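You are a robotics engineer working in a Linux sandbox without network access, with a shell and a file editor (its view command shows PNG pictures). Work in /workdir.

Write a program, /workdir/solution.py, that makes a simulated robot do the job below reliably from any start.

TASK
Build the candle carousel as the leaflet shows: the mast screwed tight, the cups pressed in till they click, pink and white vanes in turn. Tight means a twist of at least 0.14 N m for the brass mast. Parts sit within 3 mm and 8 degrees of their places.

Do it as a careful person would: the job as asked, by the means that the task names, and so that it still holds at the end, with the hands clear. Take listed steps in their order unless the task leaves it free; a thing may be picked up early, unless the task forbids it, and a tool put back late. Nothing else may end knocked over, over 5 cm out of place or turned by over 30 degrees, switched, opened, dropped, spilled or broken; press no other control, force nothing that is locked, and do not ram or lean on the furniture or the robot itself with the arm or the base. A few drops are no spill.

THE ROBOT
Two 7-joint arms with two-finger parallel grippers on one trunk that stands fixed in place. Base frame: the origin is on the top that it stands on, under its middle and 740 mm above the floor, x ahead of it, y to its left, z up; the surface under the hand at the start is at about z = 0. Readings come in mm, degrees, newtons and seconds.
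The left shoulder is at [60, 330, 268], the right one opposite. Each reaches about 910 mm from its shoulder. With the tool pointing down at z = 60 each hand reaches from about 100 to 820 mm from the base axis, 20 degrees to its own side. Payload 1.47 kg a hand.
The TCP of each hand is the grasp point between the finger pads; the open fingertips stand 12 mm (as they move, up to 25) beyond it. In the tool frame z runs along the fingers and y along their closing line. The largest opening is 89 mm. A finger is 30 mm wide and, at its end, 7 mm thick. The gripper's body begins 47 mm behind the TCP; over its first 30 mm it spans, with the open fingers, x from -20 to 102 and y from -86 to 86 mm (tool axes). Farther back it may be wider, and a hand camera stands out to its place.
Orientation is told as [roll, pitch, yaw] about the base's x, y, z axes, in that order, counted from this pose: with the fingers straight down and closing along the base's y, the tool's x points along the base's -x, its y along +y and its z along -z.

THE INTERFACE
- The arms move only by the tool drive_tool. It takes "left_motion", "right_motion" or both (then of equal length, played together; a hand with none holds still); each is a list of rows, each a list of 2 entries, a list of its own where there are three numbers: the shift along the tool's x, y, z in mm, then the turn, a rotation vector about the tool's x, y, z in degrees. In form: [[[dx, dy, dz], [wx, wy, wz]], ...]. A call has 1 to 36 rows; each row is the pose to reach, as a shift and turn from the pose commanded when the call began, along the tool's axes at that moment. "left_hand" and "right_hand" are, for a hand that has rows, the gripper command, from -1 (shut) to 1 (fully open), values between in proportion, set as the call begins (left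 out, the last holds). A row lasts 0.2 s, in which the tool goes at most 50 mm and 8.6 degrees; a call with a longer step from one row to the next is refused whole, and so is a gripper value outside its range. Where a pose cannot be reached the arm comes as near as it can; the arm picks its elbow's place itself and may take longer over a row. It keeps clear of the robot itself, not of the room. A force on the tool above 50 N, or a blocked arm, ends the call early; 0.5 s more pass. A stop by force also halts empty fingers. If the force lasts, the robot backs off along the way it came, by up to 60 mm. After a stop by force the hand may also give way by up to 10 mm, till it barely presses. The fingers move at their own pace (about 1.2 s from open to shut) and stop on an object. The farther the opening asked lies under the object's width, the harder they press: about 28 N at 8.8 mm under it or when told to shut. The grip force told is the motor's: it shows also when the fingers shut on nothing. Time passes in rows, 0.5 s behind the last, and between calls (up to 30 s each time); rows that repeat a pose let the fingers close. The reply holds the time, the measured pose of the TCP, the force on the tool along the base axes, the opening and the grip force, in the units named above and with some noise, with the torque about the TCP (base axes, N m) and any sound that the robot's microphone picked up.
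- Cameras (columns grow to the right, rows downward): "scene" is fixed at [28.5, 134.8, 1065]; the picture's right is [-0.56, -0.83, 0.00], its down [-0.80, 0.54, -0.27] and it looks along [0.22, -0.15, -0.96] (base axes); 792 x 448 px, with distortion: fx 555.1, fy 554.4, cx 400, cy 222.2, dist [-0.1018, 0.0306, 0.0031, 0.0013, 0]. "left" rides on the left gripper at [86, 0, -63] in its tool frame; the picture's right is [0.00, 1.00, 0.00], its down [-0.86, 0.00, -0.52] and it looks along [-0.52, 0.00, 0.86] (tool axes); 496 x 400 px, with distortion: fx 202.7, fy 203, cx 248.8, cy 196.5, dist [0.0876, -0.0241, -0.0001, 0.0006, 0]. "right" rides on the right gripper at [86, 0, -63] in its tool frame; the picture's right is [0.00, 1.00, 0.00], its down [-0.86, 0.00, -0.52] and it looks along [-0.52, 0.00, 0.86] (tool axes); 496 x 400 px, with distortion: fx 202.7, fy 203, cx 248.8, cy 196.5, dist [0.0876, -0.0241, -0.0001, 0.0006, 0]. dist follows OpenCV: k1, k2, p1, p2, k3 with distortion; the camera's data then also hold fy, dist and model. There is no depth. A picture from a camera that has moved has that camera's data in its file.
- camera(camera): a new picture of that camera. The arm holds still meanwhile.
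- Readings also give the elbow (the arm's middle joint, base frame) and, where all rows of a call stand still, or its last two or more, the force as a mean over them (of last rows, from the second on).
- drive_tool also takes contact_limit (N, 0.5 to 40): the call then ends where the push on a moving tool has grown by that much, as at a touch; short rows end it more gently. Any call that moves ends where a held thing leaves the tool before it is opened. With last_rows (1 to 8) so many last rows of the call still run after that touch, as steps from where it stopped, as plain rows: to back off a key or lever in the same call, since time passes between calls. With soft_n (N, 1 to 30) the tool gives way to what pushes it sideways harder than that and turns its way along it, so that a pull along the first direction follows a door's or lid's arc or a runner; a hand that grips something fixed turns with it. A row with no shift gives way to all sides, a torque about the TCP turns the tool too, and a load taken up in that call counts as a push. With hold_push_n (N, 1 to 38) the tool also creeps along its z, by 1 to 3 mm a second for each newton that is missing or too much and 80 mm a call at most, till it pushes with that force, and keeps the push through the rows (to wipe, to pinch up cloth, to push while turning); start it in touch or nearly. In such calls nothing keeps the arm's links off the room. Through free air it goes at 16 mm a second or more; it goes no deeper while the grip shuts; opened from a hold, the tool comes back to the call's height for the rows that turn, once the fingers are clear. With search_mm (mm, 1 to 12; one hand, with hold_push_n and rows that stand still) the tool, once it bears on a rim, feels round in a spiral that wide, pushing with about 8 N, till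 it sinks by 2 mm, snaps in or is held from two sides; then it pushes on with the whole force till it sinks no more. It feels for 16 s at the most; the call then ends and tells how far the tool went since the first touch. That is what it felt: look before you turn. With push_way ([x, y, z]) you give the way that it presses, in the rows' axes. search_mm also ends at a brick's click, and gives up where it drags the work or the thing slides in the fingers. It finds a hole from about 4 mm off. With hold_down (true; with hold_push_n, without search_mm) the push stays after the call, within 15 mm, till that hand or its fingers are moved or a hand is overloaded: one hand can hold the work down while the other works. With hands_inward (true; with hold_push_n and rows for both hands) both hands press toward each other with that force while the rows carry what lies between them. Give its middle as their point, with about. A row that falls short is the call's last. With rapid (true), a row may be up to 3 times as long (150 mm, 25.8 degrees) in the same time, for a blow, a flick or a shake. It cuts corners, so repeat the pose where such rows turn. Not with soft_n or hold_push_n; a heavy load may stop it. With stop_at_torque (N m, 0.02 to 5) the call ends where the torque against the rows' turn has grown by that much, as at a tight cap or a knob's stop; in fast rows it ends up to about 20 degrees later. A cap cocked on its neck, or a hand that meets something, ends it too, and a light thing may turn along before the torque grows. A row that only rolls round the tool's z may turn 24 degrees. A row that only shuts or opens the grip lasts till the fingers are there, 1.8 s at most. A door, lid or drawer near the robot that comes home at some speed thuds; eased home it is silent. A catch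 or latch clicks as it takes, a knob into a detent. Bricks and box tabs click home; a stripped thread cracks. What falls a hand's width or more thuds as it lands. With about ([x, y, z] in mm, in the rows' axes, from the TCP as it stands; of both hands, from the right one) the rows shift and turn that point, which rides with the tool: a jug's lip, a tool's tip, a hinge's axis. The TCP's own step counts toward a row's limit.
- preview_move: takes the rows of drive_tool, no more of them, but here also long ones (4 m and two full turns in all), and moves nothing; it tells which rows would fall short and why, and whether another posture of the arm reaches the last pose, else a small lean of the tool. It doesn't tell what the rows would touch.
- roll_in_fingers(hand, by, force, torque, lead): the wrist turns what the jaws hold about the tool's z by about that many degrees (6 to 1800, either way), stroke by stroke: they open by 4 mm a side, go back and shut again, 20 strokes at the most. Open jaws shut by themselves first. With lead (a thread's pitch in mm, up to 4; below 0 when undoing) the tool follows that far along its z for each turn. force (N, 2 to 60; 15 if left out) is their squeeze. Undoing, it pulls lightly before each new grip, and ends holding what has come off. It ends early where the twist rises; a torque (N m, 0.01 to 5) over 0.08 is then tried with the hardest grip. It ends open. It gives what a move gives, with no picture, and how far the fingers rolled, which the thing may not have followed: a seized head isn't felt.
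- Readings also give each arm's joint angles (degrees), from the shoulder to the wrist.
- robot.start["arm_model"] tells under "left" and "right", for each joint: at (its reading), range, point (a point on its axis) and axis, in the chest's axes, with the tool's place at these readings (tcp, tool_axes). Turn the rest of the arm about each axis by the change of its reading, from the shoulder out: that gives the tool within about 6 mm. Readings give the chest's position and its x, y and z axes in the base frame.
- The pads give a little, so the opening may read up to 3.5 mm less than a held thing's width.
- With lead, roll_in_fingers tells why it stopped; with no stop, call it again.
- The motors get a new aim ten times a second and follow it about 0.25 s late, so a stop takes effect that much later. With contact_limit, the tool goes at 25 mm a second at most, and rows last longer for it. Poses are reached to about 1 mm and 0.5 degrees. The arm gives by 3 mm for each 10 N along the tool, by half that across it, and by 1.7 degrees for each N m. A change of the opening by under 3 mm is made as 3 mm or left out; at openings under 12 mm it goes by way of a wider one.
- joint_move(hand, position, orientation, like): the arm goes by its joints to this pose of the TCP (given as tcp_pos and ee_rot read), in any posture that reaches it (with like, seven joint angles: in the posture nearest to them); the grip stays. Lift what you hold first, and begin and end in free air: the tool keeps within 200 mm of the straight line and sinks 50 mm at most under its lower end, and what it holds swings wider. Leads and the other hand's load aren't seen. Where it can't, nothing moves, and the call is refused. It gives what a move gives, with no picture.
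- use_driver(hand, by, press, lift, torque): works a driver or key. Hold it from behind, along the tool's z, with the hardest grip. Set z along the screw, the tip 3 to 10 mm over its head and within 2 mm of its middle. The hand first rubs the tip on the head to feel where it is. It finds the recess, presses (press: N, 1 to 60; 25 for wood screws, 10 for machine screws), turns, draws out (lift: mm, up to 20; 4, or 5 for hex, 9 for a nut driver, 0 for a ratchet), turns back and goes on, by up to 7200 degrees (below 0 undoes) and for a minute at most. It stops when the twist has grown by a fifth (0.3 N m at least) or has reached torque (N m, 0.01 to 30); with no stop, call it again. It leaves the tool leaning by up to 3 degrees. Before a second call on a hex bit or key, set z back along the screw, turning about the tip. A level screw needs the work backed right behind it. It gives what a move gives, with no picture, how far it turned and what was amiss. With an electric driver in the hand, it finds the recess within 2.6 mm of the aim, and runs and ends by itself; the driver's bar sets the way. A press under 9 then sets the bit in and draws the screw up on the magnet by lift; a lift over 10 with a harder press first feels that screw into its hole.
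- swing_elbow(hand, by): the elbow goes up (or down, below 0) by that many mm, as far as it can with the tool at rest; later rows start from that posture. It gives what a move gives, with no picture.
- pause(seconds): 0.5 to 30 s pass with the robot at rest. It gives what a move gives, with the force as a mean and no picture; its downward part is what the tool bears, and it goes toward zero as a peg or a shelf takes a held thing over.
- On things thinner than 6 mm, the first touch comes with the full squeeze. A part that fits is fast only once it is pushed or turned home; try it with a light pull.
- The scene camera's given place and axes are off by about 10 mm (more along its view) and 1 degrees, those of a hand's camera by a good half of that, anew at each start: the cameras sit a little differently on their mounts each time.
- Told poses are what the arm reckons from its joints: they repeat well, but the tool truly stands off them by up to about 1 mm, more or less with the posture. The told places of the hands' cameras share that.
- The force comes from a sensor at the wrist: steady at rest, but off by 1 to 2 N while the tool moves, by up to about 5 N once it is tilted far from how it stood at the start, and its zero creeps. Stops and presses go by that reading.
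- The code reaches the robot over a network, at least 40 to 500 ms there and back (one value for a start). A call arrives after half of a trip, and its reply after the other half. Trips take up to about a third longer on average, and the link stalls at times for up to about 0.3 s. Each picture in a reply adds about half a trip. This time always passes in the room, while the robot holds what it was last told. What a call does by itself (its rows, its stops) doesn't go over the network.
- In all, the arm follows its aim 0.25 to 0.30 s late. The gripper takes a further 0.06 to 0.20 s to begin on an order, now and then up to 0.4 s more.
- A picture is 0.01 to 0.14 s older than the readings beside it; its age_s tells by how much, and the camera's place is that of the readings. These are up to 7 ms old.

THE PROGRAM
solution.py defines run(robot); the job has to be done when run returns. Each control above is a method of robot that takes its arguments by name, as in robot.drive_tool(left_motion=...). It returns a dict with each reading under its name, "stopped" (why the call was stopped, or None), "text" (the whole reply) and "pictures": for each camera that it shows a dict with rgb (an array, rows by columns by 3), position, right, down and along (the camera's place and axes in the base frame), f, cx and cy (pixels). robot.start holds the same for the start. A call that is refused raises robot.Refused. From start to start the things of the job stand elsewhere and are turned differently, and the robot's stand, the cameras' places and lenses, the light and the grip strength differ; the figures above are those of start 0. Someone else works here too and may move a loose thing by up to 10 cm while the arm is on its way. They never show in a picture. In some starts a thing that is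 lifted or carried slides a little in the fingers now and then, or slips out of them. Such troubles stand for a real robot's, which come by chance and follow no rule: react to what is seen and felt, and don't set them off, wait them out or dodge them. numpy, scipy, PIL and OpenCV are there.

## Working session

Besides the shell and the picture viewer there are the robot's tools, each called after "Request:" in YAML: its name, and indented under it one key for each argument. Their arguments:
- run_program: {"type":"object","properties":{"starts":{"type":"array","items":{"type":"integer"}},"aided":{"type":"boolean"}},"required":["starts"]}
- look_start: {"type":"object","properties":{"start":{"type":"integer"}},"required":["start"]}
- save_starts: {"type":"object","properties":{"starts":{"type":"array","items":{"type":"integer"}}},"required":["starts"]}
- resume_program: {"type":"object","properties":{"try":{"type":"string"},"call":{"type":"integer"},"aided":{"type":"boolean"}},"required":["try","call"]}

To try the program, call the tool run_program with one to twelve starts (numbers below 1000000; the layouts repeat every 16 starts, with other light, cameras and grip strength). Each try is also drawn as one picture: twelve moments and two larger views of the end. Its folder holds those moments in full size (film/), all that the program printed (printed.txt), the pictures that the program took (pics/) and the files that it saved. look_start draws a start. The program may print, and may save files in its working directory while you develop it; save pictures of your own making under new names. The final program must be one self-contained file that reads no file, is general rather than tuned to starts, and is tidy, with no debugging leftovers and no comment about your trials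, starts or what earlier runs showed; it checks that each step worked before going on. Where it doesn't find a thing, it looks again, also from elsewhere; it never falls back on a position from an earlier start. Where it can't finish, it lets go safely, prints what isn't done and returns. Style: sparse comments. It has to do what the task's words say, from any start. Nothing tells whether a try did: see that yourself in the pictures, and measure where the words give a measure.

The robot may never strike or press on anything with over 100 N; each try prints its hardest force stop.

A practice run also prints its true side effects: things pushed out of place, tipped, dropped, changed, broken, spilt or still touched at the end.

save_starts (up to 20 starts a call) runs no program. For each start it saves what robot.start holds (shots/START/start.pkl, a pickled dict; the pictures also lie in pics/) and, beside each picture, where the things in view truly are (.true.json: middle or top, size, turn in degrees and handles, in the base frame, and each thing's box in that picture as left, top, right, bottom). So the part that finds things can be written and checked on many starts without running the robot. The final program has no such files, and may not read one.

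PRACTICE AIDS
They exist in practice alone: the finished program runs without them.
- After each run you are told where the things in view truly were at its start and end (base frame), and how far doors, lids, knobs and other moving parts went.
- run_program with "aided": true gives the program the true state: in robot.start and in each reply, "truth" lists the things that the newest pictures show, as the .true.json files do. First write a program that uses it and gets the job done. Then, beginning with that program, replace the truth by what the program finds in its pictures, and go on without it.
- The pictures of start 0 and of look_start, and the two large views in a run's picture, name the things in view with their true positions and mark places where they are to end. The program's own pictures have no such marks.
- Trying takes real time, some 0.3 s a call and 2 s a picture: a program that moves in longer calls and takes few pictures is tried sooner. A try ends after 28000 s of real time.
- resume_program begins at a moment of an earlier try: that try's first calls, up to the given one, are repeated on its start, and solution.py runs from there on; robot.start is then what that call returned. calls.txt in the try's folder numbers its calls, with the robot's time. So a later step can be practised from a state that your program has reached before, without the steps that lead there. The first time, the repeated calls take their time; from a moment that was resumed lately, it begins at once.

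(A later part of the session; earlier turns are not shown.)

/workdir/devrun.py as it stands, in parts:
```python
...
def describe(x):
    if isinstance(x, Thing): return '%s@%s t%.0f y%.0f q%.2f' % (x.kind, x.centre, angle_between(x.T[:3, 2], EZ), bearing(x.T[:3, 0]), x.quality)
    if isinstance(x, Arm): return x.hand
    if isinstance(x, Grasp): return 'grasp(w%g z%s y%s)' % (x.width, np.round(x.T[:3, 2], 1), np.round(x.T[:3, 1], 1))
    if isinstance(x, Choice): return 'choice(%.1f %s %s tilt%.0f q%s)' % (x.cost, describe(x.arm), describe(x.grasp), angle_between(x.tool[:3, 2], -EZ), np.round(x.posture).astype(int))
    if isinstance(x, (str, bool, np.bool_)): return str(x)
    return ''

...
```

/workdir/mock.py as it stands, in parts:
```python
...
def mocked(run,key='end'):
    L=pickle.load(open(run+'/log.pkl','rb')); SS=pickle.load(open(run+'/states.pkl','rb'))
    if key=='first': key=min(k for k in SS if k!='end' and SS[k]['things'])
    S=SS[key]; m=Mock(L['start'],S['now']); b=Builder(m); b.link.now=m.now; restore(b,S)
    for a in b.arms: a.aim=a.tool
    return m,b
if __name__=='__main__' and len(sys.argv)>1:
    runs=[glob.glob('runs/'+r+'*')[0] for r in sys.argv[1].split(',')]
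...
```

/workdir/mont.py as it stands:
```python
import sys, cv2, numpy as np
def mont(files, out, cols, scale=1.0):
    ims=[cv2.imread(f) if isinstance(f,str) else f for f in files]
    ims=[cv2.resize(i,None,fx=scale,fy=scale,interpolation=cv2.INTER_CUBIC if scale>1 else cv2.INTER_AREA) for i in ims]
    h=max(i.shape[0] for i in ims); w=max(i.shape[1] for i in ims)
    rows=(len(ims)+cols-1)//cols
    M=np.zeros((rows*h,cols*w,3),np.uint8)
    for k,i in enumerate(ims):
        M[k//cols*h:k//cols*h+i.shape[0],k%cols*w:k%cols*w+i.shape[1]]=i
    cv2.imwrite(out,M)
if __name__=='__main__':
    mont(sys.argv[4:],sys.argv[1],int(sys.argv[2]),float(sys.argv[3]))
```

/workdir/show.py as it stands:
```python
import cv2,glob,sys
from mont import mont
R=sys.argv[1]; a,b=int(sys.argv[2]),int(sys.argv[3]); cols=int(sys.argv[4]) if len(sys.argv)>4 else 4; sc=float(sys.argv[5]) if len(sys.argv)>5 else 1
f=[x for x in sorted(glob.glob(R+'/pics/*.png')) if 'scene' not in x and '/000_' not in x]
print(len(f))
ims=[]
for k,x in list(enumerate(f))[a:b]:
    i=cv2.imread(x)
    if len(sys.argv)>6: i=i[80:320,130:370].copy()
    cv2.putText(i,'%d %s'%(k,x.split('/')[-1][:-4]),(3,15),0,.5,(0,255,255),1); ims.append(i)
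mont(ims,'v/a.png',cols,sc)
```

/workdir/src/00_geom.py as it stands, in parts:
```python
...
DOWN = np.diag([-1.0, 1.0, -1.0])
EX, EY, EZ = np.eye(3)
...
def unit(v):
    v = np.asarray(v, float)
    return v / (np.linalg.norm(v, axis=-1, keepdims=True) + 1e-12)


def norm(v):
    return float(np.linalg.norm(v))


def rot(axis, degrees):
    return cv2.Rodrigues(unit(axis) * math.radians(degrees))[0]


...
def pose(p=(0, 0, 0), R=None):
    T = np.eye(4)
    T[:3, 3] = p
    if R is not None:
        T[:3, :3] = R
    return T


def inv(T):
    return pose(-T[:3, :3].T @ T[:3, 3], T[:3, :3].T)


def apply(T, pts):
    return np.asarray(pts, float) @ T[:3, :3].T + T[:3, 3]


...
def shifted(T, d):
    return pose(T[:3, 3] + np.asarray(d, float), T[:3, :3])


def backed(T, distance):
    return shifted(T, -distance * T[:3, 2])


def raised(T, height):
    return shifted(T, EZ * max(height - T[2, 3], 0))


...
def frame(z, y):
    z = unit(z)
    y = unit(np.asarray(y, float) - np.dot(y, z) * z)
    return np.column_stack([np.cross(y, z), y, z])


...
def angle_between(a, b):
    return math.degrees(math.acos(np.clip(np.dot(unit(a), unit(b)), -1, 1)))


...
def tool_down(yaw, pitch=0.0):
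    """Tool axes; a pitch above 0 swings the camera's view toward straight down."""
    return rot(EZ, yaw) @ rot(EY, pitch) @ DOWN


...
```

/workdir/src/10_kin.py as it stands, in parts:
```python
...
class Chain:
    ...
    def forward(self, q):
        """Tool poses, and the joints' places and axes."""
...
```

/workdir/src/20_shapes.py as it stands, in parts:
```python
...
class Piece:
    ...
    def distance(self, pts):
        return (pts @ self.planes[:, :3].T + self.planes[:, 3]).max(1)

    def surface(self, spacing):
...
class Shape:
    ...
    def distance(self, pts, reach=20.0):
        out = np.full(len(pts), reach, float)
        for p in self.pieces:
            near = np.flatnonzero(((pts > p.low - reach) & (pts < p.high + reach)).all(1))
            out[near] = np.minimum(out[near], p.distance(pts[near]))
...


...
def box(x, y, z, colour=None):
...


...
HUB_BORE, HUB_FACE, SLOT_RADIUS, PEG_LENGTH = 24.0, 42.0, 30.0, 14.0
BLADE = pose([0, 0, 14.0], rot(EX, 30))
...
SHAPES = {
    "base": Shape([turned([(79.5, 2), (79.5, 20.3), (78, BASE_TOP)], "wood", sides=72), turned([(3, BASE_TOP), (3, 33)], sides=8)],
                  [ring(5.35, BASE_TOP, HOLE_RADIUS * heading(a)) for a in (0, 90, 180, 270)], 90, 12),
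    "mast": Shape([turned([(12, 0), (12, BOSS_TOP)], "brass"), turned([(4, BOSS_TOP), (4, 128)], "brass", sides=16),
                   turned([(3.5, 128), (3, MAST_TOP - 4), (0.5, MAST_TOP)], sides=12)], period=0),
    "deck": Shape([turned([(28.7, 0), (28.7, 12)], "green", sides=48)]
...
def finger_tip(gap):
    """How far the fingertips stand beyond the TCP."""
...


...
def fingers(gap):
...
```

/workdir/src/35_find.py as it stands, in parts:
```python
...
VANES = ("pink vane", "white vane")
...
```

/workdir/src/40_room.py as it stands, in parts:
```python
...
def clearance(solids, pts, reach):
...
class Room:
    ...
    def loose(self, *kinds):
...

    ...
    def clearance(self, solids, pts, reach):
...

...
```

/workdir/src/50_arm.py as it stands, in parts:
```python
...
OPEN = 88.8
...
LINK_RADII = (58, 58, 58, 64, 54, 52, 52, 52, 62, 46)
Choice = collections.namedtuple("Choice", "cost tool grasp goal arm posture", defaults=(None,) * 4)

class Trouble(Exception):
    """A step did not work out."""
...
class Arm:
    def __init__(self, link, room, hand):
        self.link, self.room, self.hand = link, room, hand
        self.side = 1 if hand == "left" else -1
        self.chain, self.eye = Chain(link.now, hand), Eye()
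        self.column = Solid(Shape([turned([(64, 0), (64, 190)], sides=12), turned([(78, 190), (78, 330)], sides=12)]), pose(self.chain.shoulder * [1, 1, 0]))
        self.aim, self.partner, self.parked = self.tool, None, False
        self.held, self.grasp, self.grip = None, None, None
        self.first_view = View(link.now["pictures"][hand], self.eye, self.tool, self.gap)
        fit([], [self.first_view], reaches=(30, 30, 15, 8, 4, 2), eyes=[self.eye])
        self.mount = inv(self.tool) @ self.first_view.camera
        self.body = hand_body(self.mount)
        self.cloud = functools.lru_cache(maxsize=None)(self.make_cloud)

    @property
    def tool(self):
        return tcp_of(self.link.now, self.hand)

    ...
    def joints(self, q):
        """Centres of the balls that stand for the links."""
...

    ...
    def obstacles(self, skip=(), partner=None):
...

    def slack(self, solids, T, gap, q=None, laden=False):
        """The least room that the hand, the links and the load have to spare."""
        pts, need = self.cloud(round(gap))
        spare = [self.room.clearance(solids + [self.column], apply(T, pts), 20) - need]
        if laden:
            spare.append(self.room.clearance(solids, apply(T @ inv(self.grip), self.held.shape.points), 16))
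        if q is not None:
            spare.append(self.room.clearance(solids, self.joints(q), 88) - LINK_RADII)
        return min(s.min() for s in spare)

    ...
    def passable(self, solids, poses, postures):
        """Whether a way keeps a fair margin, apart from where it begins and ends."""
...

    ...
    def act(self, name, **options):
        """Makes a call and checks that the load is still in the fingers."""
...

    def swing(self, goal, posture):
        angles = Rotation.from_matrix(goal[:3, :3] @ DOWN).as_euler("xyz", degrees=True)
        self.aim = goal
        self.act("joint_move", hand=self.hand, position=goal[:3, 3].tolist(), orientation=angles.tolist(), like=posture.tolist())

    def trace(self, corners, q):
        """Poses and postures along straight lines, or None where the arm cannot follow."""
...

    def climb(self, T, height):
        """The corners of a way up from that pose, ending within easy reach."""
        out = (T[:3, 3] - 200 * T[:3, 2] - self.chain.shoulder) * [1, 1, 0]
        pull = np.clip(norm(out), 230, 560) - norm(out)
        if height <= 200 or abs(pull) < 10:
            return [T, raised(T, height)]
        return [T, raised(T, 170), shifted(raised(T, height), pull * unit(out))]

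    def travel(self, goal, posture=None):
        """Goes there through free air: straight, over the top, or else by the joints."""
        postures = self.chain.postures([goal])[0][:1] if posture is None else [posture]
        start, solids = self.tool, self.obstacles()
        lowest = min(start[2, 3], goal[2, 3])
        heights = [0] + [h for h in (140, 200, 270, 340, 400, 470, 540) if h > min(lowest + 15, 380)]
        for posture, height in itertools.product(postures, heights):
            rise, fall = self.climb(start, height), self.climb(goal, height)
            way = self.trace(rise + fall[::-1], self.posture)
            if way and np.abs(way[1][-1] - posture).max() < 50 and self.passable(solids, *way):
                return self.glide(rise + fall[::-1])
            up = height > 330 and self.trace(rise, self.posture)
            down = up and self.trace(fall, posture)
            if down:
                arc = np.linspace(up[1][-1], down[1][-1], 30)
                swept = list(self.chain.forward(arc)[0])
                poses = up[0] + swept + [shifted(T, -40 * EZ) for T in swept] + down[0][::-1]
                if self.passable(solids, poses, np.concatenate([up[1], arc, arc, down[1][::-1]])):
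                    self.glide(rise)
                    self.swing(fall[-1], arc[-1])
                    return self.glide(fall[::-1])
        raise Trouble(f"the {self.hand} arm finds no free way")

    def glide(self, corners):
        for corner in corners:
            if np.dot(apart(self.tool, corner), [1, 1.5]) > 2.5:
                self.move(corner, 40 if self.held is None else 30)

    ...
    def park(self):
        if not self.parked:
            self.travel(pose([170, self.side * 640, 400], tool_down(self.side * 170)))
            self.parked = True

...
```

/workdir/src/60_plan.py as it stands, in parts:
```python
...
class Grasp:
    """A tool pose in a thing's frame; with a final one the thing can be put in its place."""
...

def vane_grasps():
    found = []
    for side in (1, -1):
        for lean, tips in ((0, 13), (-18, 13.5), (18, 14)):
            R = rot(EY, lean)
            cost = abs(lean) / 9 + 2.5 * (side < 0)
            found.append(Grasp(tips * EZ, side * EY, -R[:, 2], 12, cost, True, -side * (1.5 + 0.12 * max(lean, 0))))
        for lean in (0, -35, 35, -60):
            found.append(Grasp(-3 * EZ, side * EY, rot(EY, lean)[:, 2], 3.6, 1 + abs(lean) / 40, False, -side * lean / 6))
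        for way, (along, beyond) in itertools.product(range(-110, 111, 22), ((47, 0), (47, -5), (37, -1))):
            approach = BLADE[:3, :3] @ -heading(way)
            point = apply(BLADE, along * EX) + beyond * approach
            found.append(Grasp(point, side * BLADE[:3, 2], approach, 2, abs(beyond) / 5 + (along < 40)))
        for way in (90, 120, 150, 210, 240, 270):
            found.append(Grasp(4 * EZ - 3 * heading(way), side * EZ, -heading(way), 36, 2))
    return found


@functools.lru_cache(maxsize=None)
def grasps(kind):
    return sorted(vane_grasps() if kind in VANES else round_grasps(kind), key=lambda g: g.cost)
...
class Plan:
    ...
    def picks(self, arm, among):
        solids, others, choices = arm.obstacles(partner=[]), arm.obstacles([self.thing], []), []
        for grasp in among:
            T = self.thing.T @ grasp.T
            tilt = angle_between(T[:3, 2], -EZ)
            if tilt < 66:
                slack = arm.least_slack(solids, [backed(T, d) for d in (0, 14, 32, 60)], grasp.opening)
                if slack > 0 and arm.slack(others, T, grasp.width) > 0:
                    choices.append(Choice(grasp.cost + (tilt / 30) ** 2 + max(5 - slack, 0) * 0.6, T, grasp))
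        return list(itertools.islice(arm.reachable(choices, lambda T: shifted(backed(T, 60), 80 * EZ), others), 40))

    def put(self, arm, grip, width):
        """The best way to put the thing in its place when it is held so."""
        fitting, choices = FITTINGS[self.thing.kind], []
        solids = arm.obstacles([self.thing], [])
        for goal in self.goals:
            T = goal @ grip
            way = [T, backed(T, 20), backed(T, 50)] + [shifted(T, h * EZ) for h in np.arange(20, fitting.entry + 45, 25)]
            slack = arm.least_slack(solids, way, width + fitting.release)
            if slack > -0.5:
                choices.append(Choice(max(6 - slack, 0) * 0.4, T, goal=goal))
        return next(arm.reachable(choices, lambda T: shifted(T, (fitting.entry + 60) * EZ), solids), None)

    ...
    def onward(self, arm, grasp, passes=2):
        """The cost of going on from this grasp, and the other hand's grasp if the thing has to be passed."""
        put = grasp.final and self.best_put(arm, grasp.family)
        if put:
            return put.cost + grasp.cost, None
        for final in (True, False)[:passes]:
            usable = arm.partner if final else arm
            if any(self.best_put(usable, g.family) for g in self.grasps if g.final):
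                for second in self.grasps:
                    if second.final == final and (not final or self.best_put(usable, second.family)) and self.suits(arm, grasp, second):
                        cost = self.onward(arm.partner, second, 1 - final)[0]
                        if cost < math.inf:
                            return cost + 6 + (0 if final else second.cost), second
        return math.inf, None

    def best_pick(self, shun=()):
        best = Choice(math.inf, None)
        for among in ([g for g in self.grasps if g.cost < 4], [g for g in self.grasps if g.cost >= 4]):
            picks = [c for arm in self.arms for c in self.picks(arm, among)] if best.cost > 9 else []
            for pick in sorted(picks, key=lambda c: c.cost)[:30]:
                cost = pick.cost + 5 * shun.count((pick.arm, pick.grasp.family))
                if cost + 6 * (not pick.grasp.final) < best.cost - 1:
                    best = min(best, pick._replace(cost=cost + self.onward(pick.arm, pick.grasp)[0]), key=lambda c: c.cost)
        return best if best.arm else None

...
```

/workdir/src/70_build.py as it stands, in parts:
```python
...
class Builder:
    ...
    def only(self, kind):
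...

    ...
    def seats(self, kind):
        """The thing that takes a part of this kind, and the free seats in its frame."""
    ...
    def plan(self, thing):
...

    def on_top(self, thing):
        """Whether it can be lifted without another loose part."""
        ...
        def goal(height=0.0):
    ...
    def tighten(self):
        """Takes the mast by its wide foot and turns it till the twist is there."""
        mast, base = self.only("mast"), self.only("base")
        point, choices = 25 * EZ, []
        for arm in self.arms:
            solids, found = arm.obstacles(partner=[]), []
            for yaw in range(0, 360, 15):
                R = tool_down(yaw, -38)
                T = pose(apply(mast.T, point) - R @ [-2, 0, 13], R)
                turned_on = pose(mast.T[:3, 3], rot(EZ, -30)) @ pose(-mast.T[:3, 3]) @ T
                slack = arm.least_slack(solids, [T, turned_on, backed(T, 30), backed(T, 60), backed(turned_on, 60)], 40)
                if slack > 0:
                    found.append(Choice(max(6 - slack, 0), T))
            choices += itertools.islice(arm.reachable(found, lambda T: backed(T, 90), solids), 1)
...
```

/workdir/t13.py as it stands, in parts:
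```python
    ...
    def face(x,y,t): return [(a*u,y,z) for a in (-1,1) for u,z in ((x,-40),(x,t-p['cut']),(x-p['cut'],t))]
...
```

```bash
cd /workdir && cat > why.py <<'E'
def why(self, goal, posture=None):
    postures = self.chain.postures([goal])[0][:1] if posture is None else [posture]
    start, solids = self.tool, self.obstacles()
    print('WHY', self.hand, start[:3,3], np.round(self.posture), '->', goal[:3,3], np.round(postures))
    lowest = min(start[2, 3], goal[2, 3])
    heights = [0] + [h for h in (140, 200, 270, 340, 400, 470, 540) if h > min(lowest + 15, 380)]
    def worst(poses, Q):
        sp=[self.slack(solids, T, self.gap, q, self.held is not None) for T,q in zip(poses,Q)]
        k=int(np.argmin(sp)); T,q=poses[k],Q[k]
        return 'k%d/%d sp%.0f (ends %.0f %.0f) hand%.0f links%s at%s'%(k,len(sp),sp[k],sp[0],sp[-1],self.slack(solids,T,self.gap),np.round(self.room.clearance(solids,self.joints(q),88)-LINK_RADII),np.round(T[:3,3]))
    for posture, height in itertools.product(postures, heights):
        rise, fall = self.climb(start, height), self.climb(goal, height)
        way = self.trace(rise + fall[::-1], self.posture)
        print(' h',height, 'no trace' if not way else 'dq%.0f %s'%(np.abs(way[1][-1] - posture).max(), worst(*way)))
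        if height>330:
            up=self.trace(rise, self.posture); down=self.trace(fall, posture)
            if up and down:
                arc = np.linspace(up[1][-1], down[1][-1], 30); swept = list(self.chain.forward(arc)[0])
                print('   swing',worst(up[0] + swept + [shifted(T, -40 * EZ) for T in swept] + down[0][::-1],np.concatenate([up[1], arc, arc, down[1][::-1]])))
            else: print('   up',bool(up),'down',bool(down))
_ot=Arm.travel
def _travel(s,g,p=None):
    try: return _ot(s,g,p)
    except Trouble:
        why(s,g,p); raise
if os.environ.get('WHY'): Arm.travel=_travel
E
sed -i "s/^if __name__=='__main__' and len(sys.argv)>1:/exec(open('why.py').read())\nif __name__=='__main__' and len(sys.argv)>1:/" mock.py
WHY=1 python mock.py 020 | tail -16 | cut -c1-220
```

```text
WHY right [142.8 432.5 112.4] [ 82.  53.  -1.  65.  18.  41. 142.] -> [290.  129.4 110. ] [[ 73.  30.  -1. 107. -26.  58. -47.]]
 h 0 no trace
 h 140 no trace
 h 200 no trace
 h 270 no trace
 h 340 no trace
   swing k11/100 sp-53 (ends -31 15) hand-53 links[30. 30. 30. 24. 22. 15. 36. 27.  1. 39.] at[135. 384. 234.]
 h 400 no trace
   swing k11/107 sp-48 (ends -31 15) hand-48 links[30. 30. 30. 24. 20. 17. 36. 25. -2. 42.] at[136. 392. 243.]
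 h 470 no trace
   swing k11/117 sp-41 (ends -31 15) hand-41 links[30. 30. 30. 24. 16. 20. 36. 20. -3. 42.] at[138. 400. 245.]
 h 540 no trace
   up False down False
020_start0 19s sw2 mas:L8/t0/c1 dec:L57.4/t41/c4 cup:R19.4/t25/c13 TROUBLE the right arm finds no free way [mount>pu>put>_travel>travel]
```

```bash
cd /workdir && python - <<'E'
s=open('src/50_arm.py').read()
s=s.replace("""        self.cloud = functools.lru_cache(maxsize=None)(self.make_cloud)
""","""        self.cloud = functools.lru_cache(maxsize=None)(self.make_cloud)
        self.berth = pose([170, self.side * 640, 400], tool_down(self.side * 170))
        self.resting = self.solids(self.berth, OPEN, self.chain.postures([self.berth])[0][0])
""")
s=s.replace("""            self.travel(pose([170, self.side * 640, 400], tool_down(self.side * 170)))
""","""            self.travel(self.berth)
""")
s=s.replace("""    def slack(self, solids""","""    def scenery(self, skip=()):
        \"\"\"What is in the way once the other arm is parked.\"\"\"
        return self.obstacles(skip, self.partner.resting)

    def slack(self, solids""")
open('src/50_arm.py','w').write(s)
s=open('src/60_plan.py').read()
s=s.replace("arm.obstacles(partner=[]), arm.obstacles([self.thing], []), []","arm.scenery(), arm.scenery([self.thing]), []")
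s=s.replace("""        solids = arm.obstacles([self.thing], [])
        for goal in self.goals:""","""        solids = arm.scenery([self.thing])
        for goal in self.goals:""")
open('src/60_plan.py','w').write(s)
s=open('src/70_build.py').read()
s=s.replace("arm.obstacles(partner=[]), []","arm.scenery(), []")
open('src/70_build.py','w').write(s)
E
WHY=1 python mock.py 020 | tail -16 | cut -c1-320
```

```text
WHY left [163.9 480.8  97. ] [-41. -28. -17. 164.  -6.  65.   9.] -> [141.7 435.7  98.7] [[ 11. -20. -47. 169. 148. -28. -92.]]
 h 0 no trace
 h 140 no trace
 h 200 no trace
 h 270 no trace
 h 340 no trace
   swing k93/100 sp2 (ends 15 2) hand2 links[30. 30. 30. 24. 34. 36. 36. 36. 26. 42.] at[142. 436. 170.]
 h 400 no trace
   up True down False
 h 470 no trace
   up True down False
 h 540 no trace
   up True down False
020_start0 15s sw0 mas:L8/t0/c1 dec:L57.4/t41/c4 cup:L19.4/t0/c13 TROUBLE the left arm finds no free way [mount>fetch>take>take>_travel>travel]
```

```bash
cd /workdir && python - <<'E'
s=open('src/60_plan.py').read()
s=s.replace("return put.cost + grasp.cost, None","return put.cost, None")
s=s.replace("return cost + 6 + (0 if final else second.cost), second","return cost + 6 + second.cost, second")
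s=s.replace("""                if cost + 6 * (not pick.grasp.final) < best.cost - 1:
""","""                if cost + 6 * (not pick.grasp.final) < best.cost - 1 and pick.arm.can_leave(backed(pick.tool, 60), pick.posture):
""")
open('src/60_plan.py','w').write(s)
s=open('src/50_arm.py').read()
s=s.replace("""    def travel(self, goal, posture=None):""","""    def can_leave(self, T, q):
        return self.trace(self.climb(T, 400), q) is not None

    def travel(self, goal, posture=None):""")
open('src/50_arm.py','w').write(s)
E
WHY=1 python mock.py 020 | tail -16 | cut -c1-520
```

```text
 h 540 no trace
   up True down False
WHY right [180.1 243.9 132.8] [55. 45. 27. 72. -2. 82. 48.] -> [ 99.8 197.8  99. ] [[  69.   28.   17.  114.  -13.   39. -147.]]
 h 0 no trace
 h 140 no trace
 h 200 no trace
 h 270 no trace
 h 340 no trace
   swing k64/97 sp-41 (ends 15 6) hand-41 links[30. 30. 30. 24. 34. 36. 36. 36. 26. 28.] at[127. 186. 297.]
 h 400 no trace
   swing k70/105 sp-56 (ends 15 6) hand-56 links[30. 30. 30. 24. 34. 36. 36. 36. 26. 25.] at[122. 189. 358.]
 h 470 no trace
   up False down True
 h 540 no trace
   up False down False
020_start0 25s sw1 mas:L8/t0/c1 dec:L57.4/t41/c4 cup:L19.4/t25/c9 cup:R19.4/t0/c4 TROUBLE the right arm finds no free way [mount>fetch>take>take>_travel>travel]
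```

```bash
cd /workdir && python - <<'E'
s=open('src/50_arm.py').read()
s=s.replace("""        return self.trace(self.climb(T, 400), q) is not None
""","""        way = self.trace(self.climb(T, 400), q)
        return way is not None and self.passable(self.scenery(), *way)
""")
open('src/50_arm.py','w').write(s)
E
WHY=1 python mock.py 020 | tail -16 | cut -c1-720
```

```text
 h 540 no trace
   up True down False
WHY right [180.1 243.9 132.8] [55. 45. 27. 72. -2. 82. 48.] -> [ 99.8 197.8  99. ] [[  69.   28.   17.  114.  -13.   39. -147.]]
 h 0 no trace
 h 140 no trace
 h 200 no trace
 h 270 no trace
 h 340 no trace
   swing k64/97 sp-41 (ends 15 6) hand-41 links[30. 30. 30. 24. 34. 36. 36. 36. 26. 28.] at[127. 186. 297.]
 h 400 no trace
   swing k70/105 sp-56 (ends 15 6) hand-56 links[30. 30. 30. 24. 34. 36. 36. 36. 26. 25.] at[122. 189. 358.]
 h 470 no trace
   up False down True
 h 540 no trace
   up False down False
020_start0 26s sw1 mas:L8/t0/c1 dec:L57.4/t41/c4 cup:L19.4/t25/c9 cup:R19.4/t0/c4 TROUBLE the right arm finds no free way [mount>fetch>take>take>_travel>travel]
```

```bash
cd /workdir && python - <<'E'
s=open('src/50_arm.py').read()
a=s.index("    def climb(self, T, height):"); b=s.index("    def glide(self, corners):")
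s=s[:a]+'''    def climb(self, T, height, homeward=0.0):
        """The corners of a way up from that pose, ending within easy reach."""
        out = (T[:3, 3] - 200 * T[:3, 2] - self.chain.shoulder) * [1, 1, 0]
        pull = (np.clip(norm(out), 230, 560) - norm(out)) * unit(out)
        pull += homeward * ([340, -self.side * 100, 0] - out - pull)
        if height <= 200 or norm(pull) < 10:
            return [T, raised(T, height)]
        return [T, raised(T, 170), shifted(raised(T, height), pull)]

    def can_leave(self, T, q):
        ways = (self.trace(self.climb(T, 400, homeward), q) for homeward in (0, 1))
        return any(way and self.passable(self.scenery(), *way) for way in ways)

    def travel(self, goal, posture=None):
        """Goes there through free air: straight, over the top, or else by the joints."""
        postures = self.chain.postures([goal])[0][:1] if posture is None else [posture]
        start, solids = self.tool, self.obstacles()
        lowest = min(start[2, 3], goal[2, 3], 365)
        routes = [(h, homeward) for h, homeward in ROUTES if not 0 < h < lowest + 15]
        for posture, route in itertools.product(postures, routes):
            rise, fall = self.climb(start, *route), self.climb(goal, *route)
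            halfway = self.chain.forward((self.posture + posture) / 2)[0][0]
            halfway[:3, 3] = (rise[-1] + fall[-1])[:3, 3] / 2
            corners = rise + [halfway] * int(abs(posture - self.posture)[6] > 100) + fall[::-1]
            way = self.trace(corners, self.posture)
            if way and np.abs(way[1][-1] - posture).max() < 50 and self.passable(solids, *way):
                return self.glide(corners)
            up = route[0] > 330 and self.trace(rise, self.posture)
            down = up and self.trace(fall, posture)
            if down:
                arc = np.linspace(up[1][-1], down[1][-1], 30)
                swept = list(self.chain.forward(arc)[0])
                poses = up[0] + swept + [shifted(T, -40 * EZ) for T in swept] + down[0][::-1]
                if self.passable(solids, poses, np.concatenate([up[1], arc, arc, down[1][::-1]])):
                    self.glide(rise)
                    self.swing(fall[-1], arc[-1])
                    return self.glide(fall[::-1])
        raise Trouble(f"the {self.hand} arm finds no free way")

'''+s[b:]
s=s.replace("Choice = collections","ROUTES = [(0, 0), (140, 0), (200, 0), (270, 0), (270, 0.5), (340, 0), (400, 0), (400, 0.5), (400, 1), (480, 0), (480, 1), (550, 1)]\nChoice = collections")
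open('src/50_arm.py','w').write(s)
s=open('why.py').read()
s=s.replace("heights = [0] + [h for h in (140, 200, 270, 340, 400, 470, 540) if h > min(lowest + 15, 380)]","heights=[r for r in ROUTES if r[0] in (0,200,400)]")
s=s.replace("self.climb(start, height), self.climb(goal, height)","self.climb(start, *height), self.climb(goal, *height)").replace("if height>330","if height[0]>330")
open('why.py','w').write(s)
E
WHY=1 python mock.py 020 | tail -12 | cut -c1-920
```

```text
 h (400, 1) dq313 k95/106 sp-51 (ends 15 -8) hand15 links[ 30.  30.  30.  24.  34.  23. -51. -50.  14.  42.] at[131. 136. 198.]
   up True down False
WHY right [180.1 243.9 132.8] [66. 42.  9. 72.  9. 82. 42.] -> [ 99.8 197.8  99. ] [[  69.   28.   17.  114.  -13.   39. -147.]]
 h (0, 0) no trace
 h (200, 0) no trace
 h (400, 0) no trace
   swing k70/105 sp-54 (ends 15 6) hand-54 links[30. 30. 30. 24. 34. 36. 36. 36. 26. 30.] at[125. 188. 358.]
 h (400, 0.5) no trace
   up True down False
 h (400, 1) no trace
   up True down False
020_start0 27s sw2 mas:L8/t0/c1 dec:L57.4/t41/c4 cup:L19.4/t25/c9 cup:R19.4/t0/c4 TROUBLE the right arm finds no free way [mount>fetch>take>take>_travel>travel]
```

```bash
cd /workdir && python - <<'E'
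s=open('src/50_arm.py').read()
a=s.index("    def climb(self, T, height"); b=s.index("    def glide(self, corners):")
s=s[:a]+'''    def climb(self, T, height):
        """The corners of a way up from that pose, ending within easy reach."""
        out = (T[:3, 3] - 200 * T[:3, 2] - self.chain.shoulder) * [1, 1, 0]
        pull = np.clip(norm(out), 230, 560) - norm(out)
        if height <= 200 or abs(pull) < 10:
            return [T, raised(T, height)]
        return [T, raised(T, 170), shifted(raised(T, height), pull * unit(out))]

    def can_leave(self, T, q):
        way = self.trace(self.climb(T, 340), q)
        return way is not None and self.passable(self.scenery(), *way)

    def travel(self, goal, posture=None):
        """Goes there through free air: straight, over the top, or else by the joints."""
        postures = self.chain.postures([goal])[0][:1] if posture is None else [posture]
        start, solids = self.tool, self.obstacles()
        lowest = min(start[2, 3], goal[2, 3], 365)
        for posture, height in itertools.product(postures, [h for h in HEIGHTS if not 0 < h < lowest + 15]):
            rise, fall = self.climb(start, height), self.climb(goal, height)
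            halfway = self.chain.forward((self.posture + posture) / 2)[0][0]
            halfway[:3, 3] = (rise[-1] + fall[-1])[:3, 3] / 2
            corners = rise + [halfway] * int(abs(posture - self.posture)[6] > 100) + fall[::-1]
            way = self.trace(corners, self.posture)
            if way and np.abs(way[1][-1] - posture).max() < 50 and self.passable(solids, *way):
                return self.glide(corners)
            up = height > 330 and self.trace(rise, self.posture)
            down = up and self.trace(fall, posture)
            stops = down and self.detour(solids, up, down)
            if stops:
                self.glide(rise)
                for stop in stops:
                    self.swing(stop)
                return self.glide(fall[::-1])
        raise Trouble(f"the {self.hand} arm finds no free way")

    def detour(self, solids, up, down):
        """Postures that lead from the top of one way to the top of the other."""
        first, last = up[1][-1], down[1][-1]
        before, after = np.append(self.home[:6], first[6]), np.append(self.home[:6], last[6])
        for stops in ([last], [after, last], [before, last], [before, after, last]):
            arc = np.concatenate([np.linspace(a, b, 24) for a, b in zip([first] + stops, stops)])
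            swept = list(self.chain.forward(arc)[0])
            poses = up[0] + swept + [shifted(T, -40 * EZ) for T in swept] + down[0][::-1]
            if self.passable(solids, poses, np.concatenate([up[1], arc, arc, down[1][::-1]])):
                return stops
        return None

'''+s[b:]
s=s.replace("ROUTES = [(0, 0), (140, 0), (200, 0), (270, 0), (270, 0.5), (340, 0), (400, 0), (400, 0.5), (400, 1), (480, 0), (480, 1), (550, 1)]","HEIGHTS = (0, 140, 200, 270, 340, 400, 470, 540)")
s=s.replace("""    def swing(self, goal, posture):
        angles = Rotation.from_matrix(goal[:3, :3] @ DOWN).as_euler("xyz", degrees=True)
        self.aim = goal
        self.act("joint_move", hand=self.hand, position=goal[:3, 3].tolist(),""","""    def swing(self, posture):
        self.aim = self.chain.forward(posture)[0][0]
        angles = Rotation.from_matrix(self.aim[:3, :3] @ DOWN).as_euler("xyz", degrees=True)
        self.act("joint_move", hand=self.hand, position=self.aim[:3, 3].tolist(),""")
s=s.replace("""        self.resting = self""","""        self.home = self.chain.postures([pose([390, self.side * 230, 420], tool_down(180))])[0][0]
        self.resting = self""")
open('src/50_arm.py','w').write(s)
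s=open('why.py').read()
s=s.replace("heights=[r for r in ROUTES if r[0] in (0,200,400)]","heights=(0,200,340,400)").replace("*height","height").replace("height[0]","height")
open('why.py','w').write(s)
E
WHY=1 python mock.py 020 | tail -12 | cut -c1-920
```

```text
 h 340 dq310 k45/75 sp-80 (ends 15 -7) hand3 links[ 30.  30.  30.  24.  34.  -6. -51. -80. -46.  42.] at[127.  22. 349.]
   swing k62/80 sp-31 (ends 15 3) hand-31 links[ 30.  30.  30.  24.  34.  36.   3.   4.  17. -15.] at[ 93. 187. 340.]
 h 400 dq311 k45/80 sp-73 (ends 15 -7) hand3 links[ 30.  30.  30.  11.   9. -28. -65. -73. -46.  42.] at[130.   9. 400.]
   swing k65/85 sp-46 (ends 15 3) hand-46 links[30. 30. 30. 24. 34. 36.  3.  5. 26. -5.] at[ 93. 187. 373.]
WHY right [ 250.2 -580.   380.1] [ -6. -38. -30. 119. -18.  94. -62.] -> [110.7 191.1 111.5] [[ 84.  18.   0. 114.   0.  48. 114.]]
 h 0 dq117 k52/63 sp-85 (ends 15 -10) hand15 links[ 30.  30.  30.  24.  34.  36. -14. -85. -25.  42.] at[132.  75. 152.]
 h 200 dq118 k50/67 sp-83 (ends 15 -9) hand15 links[ 30.  30.  30.  24.  34.  36. -19. -83. -27.  42.] at[132.  71. 228.]
 h 340 dq120 k48/76 sp-80 (ends 15 -9) hand15 links[ 30.  30.  30.  24.  34.  31. -32. -80. -28.  42.] at[135.  56. 347.]
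   swing k62/80 sp-20 (ends 15 1) hand-20 links[30. 30. 30. 24. 34. 36.  6. 15. 21. -8.] at[111. 191. 340.]
 h 400 dq121 k48/80 sp-75 (ends 15 -10) hand15 links[ 30.  30.  30.  24.  34.  18. -39. -75. -29.  42.] at[136.  53. 400.]
   swing k65/85 sp-21 (ends 15 1) hand-21 links[30. 30. 30. 24. 34. 36.  7. 15. 26.  2.] at[111. 191. 373.]
020_start0 77s sw18 mas:L8/t0/c1 dec:L57.4/t41/c4 cup:L19.4/t25/c9 cup:R19.4/t25/c9 cup:R19.4/t0/c4 cup:R19.4/t0/c4 can:R13/t0/c0 can:L13/t0/c2 can:L13/t0/c3 can:R13/t0/c0 hub:L16/t0/c1 pin:L12/t2/c1(hub) whi:L36/t6/c15>2>12(hub) pin:R2/t31/c13>12(hub) whi:R2/t46/c15>12(hub) TROUBLE no pink vane is found where it can be taken [mount>fetch]
```

```bash
cd /workdir && cat > t20.py <<'E'
exec(open('mock.py').read().split("if __name__")[0])
m,b=mocked(glob.glob('runs/'+sys.argv[1]+'*')[0],'first')
room=b.room
base=b.only('base'); hub=b.only('hub'); hub.host=base; hub.seat=b.seats('hub')[1][0] if b.seats('hub')[1] else pose(EZ*158); hub.T=base.T@pose(EZ*158)
mast=b.only('mast'); mast.T=base.T@pose(EZ*22); mast.host=base
for t in room.loose(*VANES):
    print(describe(t), 'blade',np.round(t.T[:3,0],1),'up',np.round(t.T[:3,2],1), 'top',b.on_top(t))
    P=b.plan(t)
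    for arm in b.arms:
        pk=P.picks(arm,P.grasps)
        best={}
        for c in pk: best.setdefault(c.grasp.width,c)
        print('   ',arm.hand,len(pk),['w%g c%.1f t%.0f on%.0f'%(w,c.cost,angle_between(c.tool[:3,2],-EZ),P.onward(arm,c.grasp)[0]) for w,c in best.items()])
import matplotlib
E
python t20.py 020 2>&1 | cut -c1-200 | head -30; python - <<'E'
import cv2
i=cv2.imread('/workdir/start0/pics/000_scene.png'); print(i.shape)
E
python show.py runs/020_start0 9 12 3 1.3
```

```text
Traceback (most recent call last):
  File "/workdir/t20.py", line 4, in <module>
    base=b.only('base'); hub=b.only('hub'); hub.host=base; hub.seat=b.seats('hub')[1][0] if b.seats('hub')[1] else pose(EZ*158); hub.T=base.T@pose(EZ*158)
                                                                                            ~~~~~~~^^^^^^^
  File "/workdir/src/70_build.py", line 107, in seats
    return host, [s for s in seats if all(apart(s, t)[0] > 5 for t in taken)]
                                      ~~~^^^^^^^^^^^^^^^^^^^^^^^^^^^^^^^^^^^
  File "/workdir/src/70_build.py", line 107, in <genexpr>
    return host, [s for s in seats if all(apart(s, t)[0] > 5 for t in taken)]
                                          ~~~~~^^^^^^
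  File "/workdir/src/00_geom.py", line 77, in apart
    return norm(A[:3, 3] - B[:3, 3]), norm(rotvec(A[:3, :3].T @ B[:3, :3]))
                           ~^^^^^^^
TypeError: 'NoneType' object is not subscriptable
(448, 792, 3)
15
```

View /workdir/v/a.png

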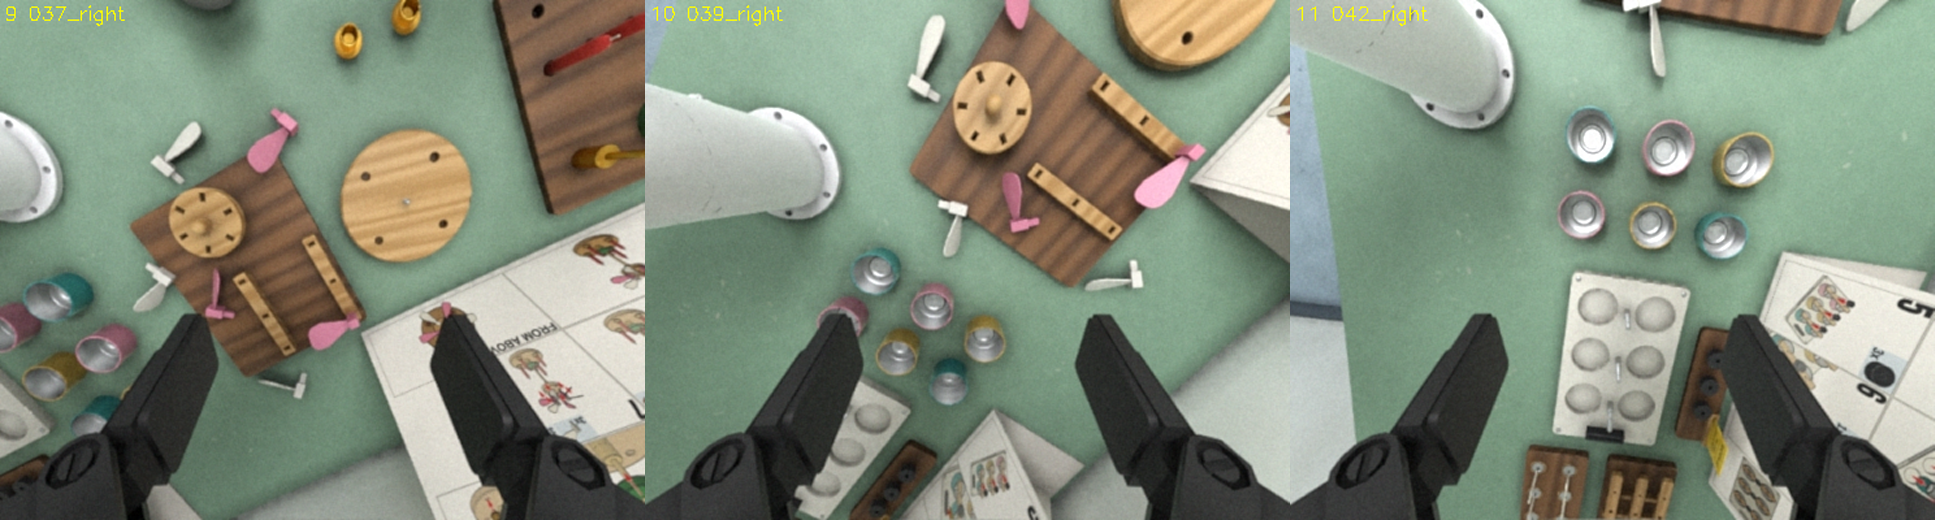

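```bash
cd /workdir && sed -i "s/hub.host=base; hub.seat=b.seats('hub')\[1\]\[0\] if b.seats('hub')\[1\] else pose(EZ\*158);/hub.host=base; hub.seat=pose(EZ*158);/; s/mast.host=base/mast.host=base; mast.seat=pose(EZ*22)/; /import matplotlib/d" t20.py && python t20.py 020 2>&1 | cut -c1-200 | head -30
```

```text
pink vane@[179.9 -36.   16.9] t71 y-72 q0.85 blade [ 0.3 -0.9  0.3] up [0.9 0.4 0.3] top True
    left 0 []
    right 0 []
pink vane@[429.1 -81.9  32.1] t2 y-90 q0.82 blade [ 0. -1. -0.] up [ 0. -0.  1.] top True
    left 6 ['w12 c1.2 t2 on0']
    right 9 ['w12 c1.2 t2 on0', 'w2 c4.6 t64 on6']
pink vane@[ 316.8 -192.8   25.2] t89 y137 q0.79 blade [-0.7  0.7  0.2] up [-0.7 -0.7  0. ] top True
    left 12 ['w36 c3.2 t9 on12', 'w2 c3.2 t31 on6']
    right 12 ['w2 c3.1 t31 on6', 'w36 c3.3 t9 on12']
white vane@[ 485.1 -201.4    9. ] t72 y-138 q0.84 blade [-0.7 -0.7  0. ] up [ 0.6 -0.7  0.3] top True
    left 0 []
    right 0 []
white vane@[ 263.  -276.4   16.1] t88 y-68 q0.83 blade [ 0.4 -0.9 -0.1] up [0.9 0.4 0. ] top True
    left 2 ['w36 c2.8 t6 on12']
    right 2 ['w36 c11.3 t6 on12']
white vane@[ 145.7 -131.9    8.5] t74 y101 q0.83 blade [-0.2  1.   0. ] up [-0.9 -0.2  0.3] top True
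    left 4 ['w2 c5.6 t46 on6']
    right 3 ['w2 c5.4 t46 on6']
```

```bash
cd /workdir && python - <<'E'
s=open('src/60_plan.py').read()
a=s.index("def vane_grasps():"); b=s.index("@functools.lru_cache(maxsize=None)\ndef grasps")
s=s[:a]+'''def lattice(*spans):
    return np.array(list(itertools.product(*(np.arange(a + 0.5, b) if b > a else [a] for a, b in spans))))


def face_grasps(normal, width, face, reaches, cost):
    """Grasps on two faces of a vane that leave the top of its block to the other hand."""
    keep_out = np.concatenate([SHAPES[VANES[0]].points, box((-16, 16), (-22, 22), (12, 70)).surface(5)])
    found = []
    for way, reach in itertools.product(range(0, 360, 18), reaches):
        R = frame(rot(normal, way) @ np.cross(normal, EX if normal[0] == 0 else EY), normal)
        across, depth, fitting = face @ R[:, 0], face @ R[:, 2], []
        for middle in np.arange(across.min() - 11, across.max() + 11, 1.5):
            under = np.abs(across - middle) < 15
            tips = depth[under].min() + reach - 0.5
            area = (under & (depth < tips)).sum()
            point = R @ [middle, face[0] @ normal, tips]
            grasp = Grasp(point, normal, R[:, 2], width, 0)
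            pts = apply(inv(grasp.T), keep_out)
            if area > 28 and all(fingers(gap)[0].distance(pts, 2).min() > 1.2 for gap in (grasp.opening, width + 3)):
                fitting.append((point, area))
        for k in {0, len(fitting) // 2, len(fitting) - 1} if fitting else ():
            point, area = fitting[k]
            found += [Grasp(point, s * normal, R[:, 2], width, cost + 100 / area, family=found[0].family if found else None) for s in (1, -1)]
    return found


@functools.lru_cache(maxsize=None)
def vane_grasps():
    found = []
    for side, (lean, tips) in itertools.product((1, -1), ((0, 13), (-18, 13.5), (18, 14))):
        R = rot(EY, lean)
        cost = abs(lean) / 9 + 2.5 * (side < 0)
        found.append(Grasp(tips * EZ, side * EY, -R[:, 2], 12, cost, True, -side * (1.5 + 0.12 * max(lean, 0))))
    blade = apply(BLADE, lattice((22, 66), (-16, 16), (0, 0)))
    blade = blade[SHAPES[VANES[0]].distance(blade) < -0.5]
    return (found + face_grasps(EX, 12, lattice((0, 0), (-6, 6), (0, 11)), (6, 9), 0)
            + face_grasps(EY, 12, lattice((-6, 6), (0, 0), (0, 11)), (7, 10), 0)
            + face_grasps(EY, 3.6, lattice((-4, 4), (0, 0), (-PEG_LENGTH, 0)), (7, 11), 1.5)
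            + face_grasps(BLADE[:3, 2], 2, blade, (9, 16), 1.5))


'''+s[b:]
open('src/60_plan.py','w').write(s)
E
cat >> t20.py <<'E'
t0=time.time(); vane_grasps.cache_clear(); G=vane_grasps(); print(len(G), time.time()-t0, collections.Counter((g.width,round(abs(g.T[0,1]))) for g in G))
E
sed -i "s/for c in pk: best.setdefault(c.grasp.width,c)/for c in pk: best.setdefault(c.grasp.width+.1*round(abs(c.grasp.T[0,1])),c)/" t20.py
time python t20.py 020 2>&1 | cut -c1-200 | head -30
```

```text
pink vane@[179.9 -36.   16.9] t71 y-72 q0.85 blade [ 0.3 -0.9  0.3] up [0.9 0.4 0.3] top True
    left 2 ['w2 c12.5 t48 on9']
    right 8 ['w2 c5.8 t47 on6']
pink vane@[429.1 -81.9  32.1] t2 y-90 q0.82 blade [ 0. -1. -0.] up [ 0. -0.  1.] top True
    left 6 ['w12 c1.2 t2 on0']
    right 11 ['w12 c1.2 t2 on0', 'w2 c6.2 t62 on6']
pink vane@[ 316.8 -192.8   25.2] t89 y137 q0.79 blade [-0.7  0.7  0.2] up [-0.7 -0.7  0. ] top True
    left 40 ['w2 c3.4 t32 on6', 'w12.1 c4.1 t9 on6']
    right 40 ['w2 c3.2 t32 on6', 'w12.1 c4.1 t9 on6']
white vane@[ 485.1 -201.4    9. ] t72 y-138 q0.84 blade [-0.7 -0.7  0. ] up [ 0.6 -0.7  0.3] top True
    left 0 []
    right 0 []
white vane@[ 263.  -276.4   16.1] t88 y-68 q0.83 blade [ 0.4 -0.9 -0.1] up [0.9 0.4 0. ] top True
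    left 17 ['w12.1 c3.9 t6 on6', 'w2 c4.9 t43 on6']
    right 34 ['w2 c9.2 t55 on9', 'w12.1 c12.7 t6 on6']
white vane@[ 145.7 -131.9    8.5] t74 y101 q0.83 blade [-0.2  1.   0. ] up [-0.9 -0.2  0.3] top True
    left 8 ['w2 c6.1 t46 on6']
    right 10 ['w2 c5.9 t46 on6']
636 1.0935158729553223 Counter({(2, 0): 210, (3.6, 0): 164, (12, 0): 134, (12, 1): 128})
real	0m7.228s
user	0m7.293s
sys	0m0.068s
```

```bash
cd /workdir && cat > t21.py <<'E'
exec(open('mock.py').read().split("if __name__")[0])
m,b=mocked(glob.glob('runs/'+sys.argv[1]+'*')[0],'first')
room=b.room
for t in room.loose(*VANES):
    if angle_between(t.T[:3,2],EZ)>80 or angle_between(t.T[:3,2],EZ)<10: continue
    pts=apply(t.T,t.shape.points)
    print(describe(t),np.round(t.T[2,:3],2),'minz',pts[:,2].min())
    arm=b.arms[1]; sol=arm.scenery()
    for g in vane_grasps():
        T=t.T@g.T; tilt=angle_between(T[:3,2],-EZ)
        if g.width==12 and tilt<30 and g.T[0,1]>0.5:
            P,need=arm.cloud(round(g.opening)); W=apply(T,P); c=room.clearance(sol,W,20)-need; k=c.argmin()
            print('   t%.0f c%.1f tip%s slack%.1f at %s (tool %s)'%(tilt,g.cost,apply(g.T,[0,0,finger_tip(12)]),c[k],W[k],P[k]))
E
python t21.py 020 | cut -c1-160
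```

```text
pink vane@[179.9 -36.   16.9] t71 y-72 q0.85 [ 0.3 -0.9  0.3] minz -0.1267317834511914
   t25 c2.8 tip[ 0. -0. -9.] slack-7.1 at [140.6  -2.   -6.1] (tool [-15.3 -19.2  24.9])
   t25 c2.2 tip[ 0.  -0.  -7.5] slack-6.6 at [141.9  -1.4  -5.6] (tool [-15.3 -19.2  24.9])
   t25 c2.6 tip[  0.    3.  -10.5] slack-10.3 at [140.5  -3.   -9.3] (tool [-15.3 -19.2  24.9])
   t25 c1.9 tip[ 0.  3. -9.] slack-9.8 at [141.8  -2.5  -8.8] (tool [-15.3 -19.2  24.9])
   t25 c1.5 tip[ 0.   3.  -7.5] slack-9.3 at [143.1  -1.9  -8.3] (tool [-15.3 -19.2  24.9])
white vane@[ 485.1 -201.4    9. ] t72 y-138 q0.84 [ 0.  -0.9  0.3] minz 0.5664185891999951
   t18 c2.8 tip[ 0. -0. -9.] slack-2.4 at [ 503.3 -148.6   -1.4] (tool [-15.3 -19.2  24.9])
   t18 c2.2 tip[ 0.  -0.  -7.5] slack-1.9 at [ 504.3 -149.7   -0.9] (tool [-15.3 -19.2  24.9])
   t18 c2.6 tip[  0.    3.  -10.5] slack-5.7 at [ 502.9 -148.3   -4.7] (tool [-15.3 -19.2  24.9])
   t18 c1.9 tip[ 0.  3. -9.] slack-5.2 at [ 503.9 -149.4   -4.2] (tool [-15.3 -19.2  24.9])
   t18 c1.5 tip[ 0.   3.  -7.5] slack-4.8 at [ 504.8 -150.4   -3.8] (tool [-15.3 -19.2  24.9])
white vane@[ 145.7 -131.9    8.5] t74 y101 q0.83 [ 0.  -1.   0.3] minz -0.41988208716553554
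   t16 c2.8 tip[ 0. -0. -9.] slack-4.2 at [ 184.5 -172.9    8.7] (tool [-15.3 -17.9  15.8])
   t16 c2.2 tip[ 0.  -0.  -7.5] slack-2.8 at [ 183.1 -173.2    9.1] (tool [-15.3 -17.9  15.8])
   t16 c2.6 tip[  0.    3.  -10.5] slack-5.4 at [ 185.7 -172.6    7.6] (tool [-15.3 -17.9  13.5])
   t16 c1.9 tip[ 0.  3. -9.] slack-4.0 at [ 184.3 -172.9    8. ] (tool [-15.3 -17.9  13.5])
   t16 c1.5 tip[ 0.   3.  -7.5] slack-3.5 at [ 180.  -175.    -2.5] (tool [-15.3 -19.2  24.9])
```

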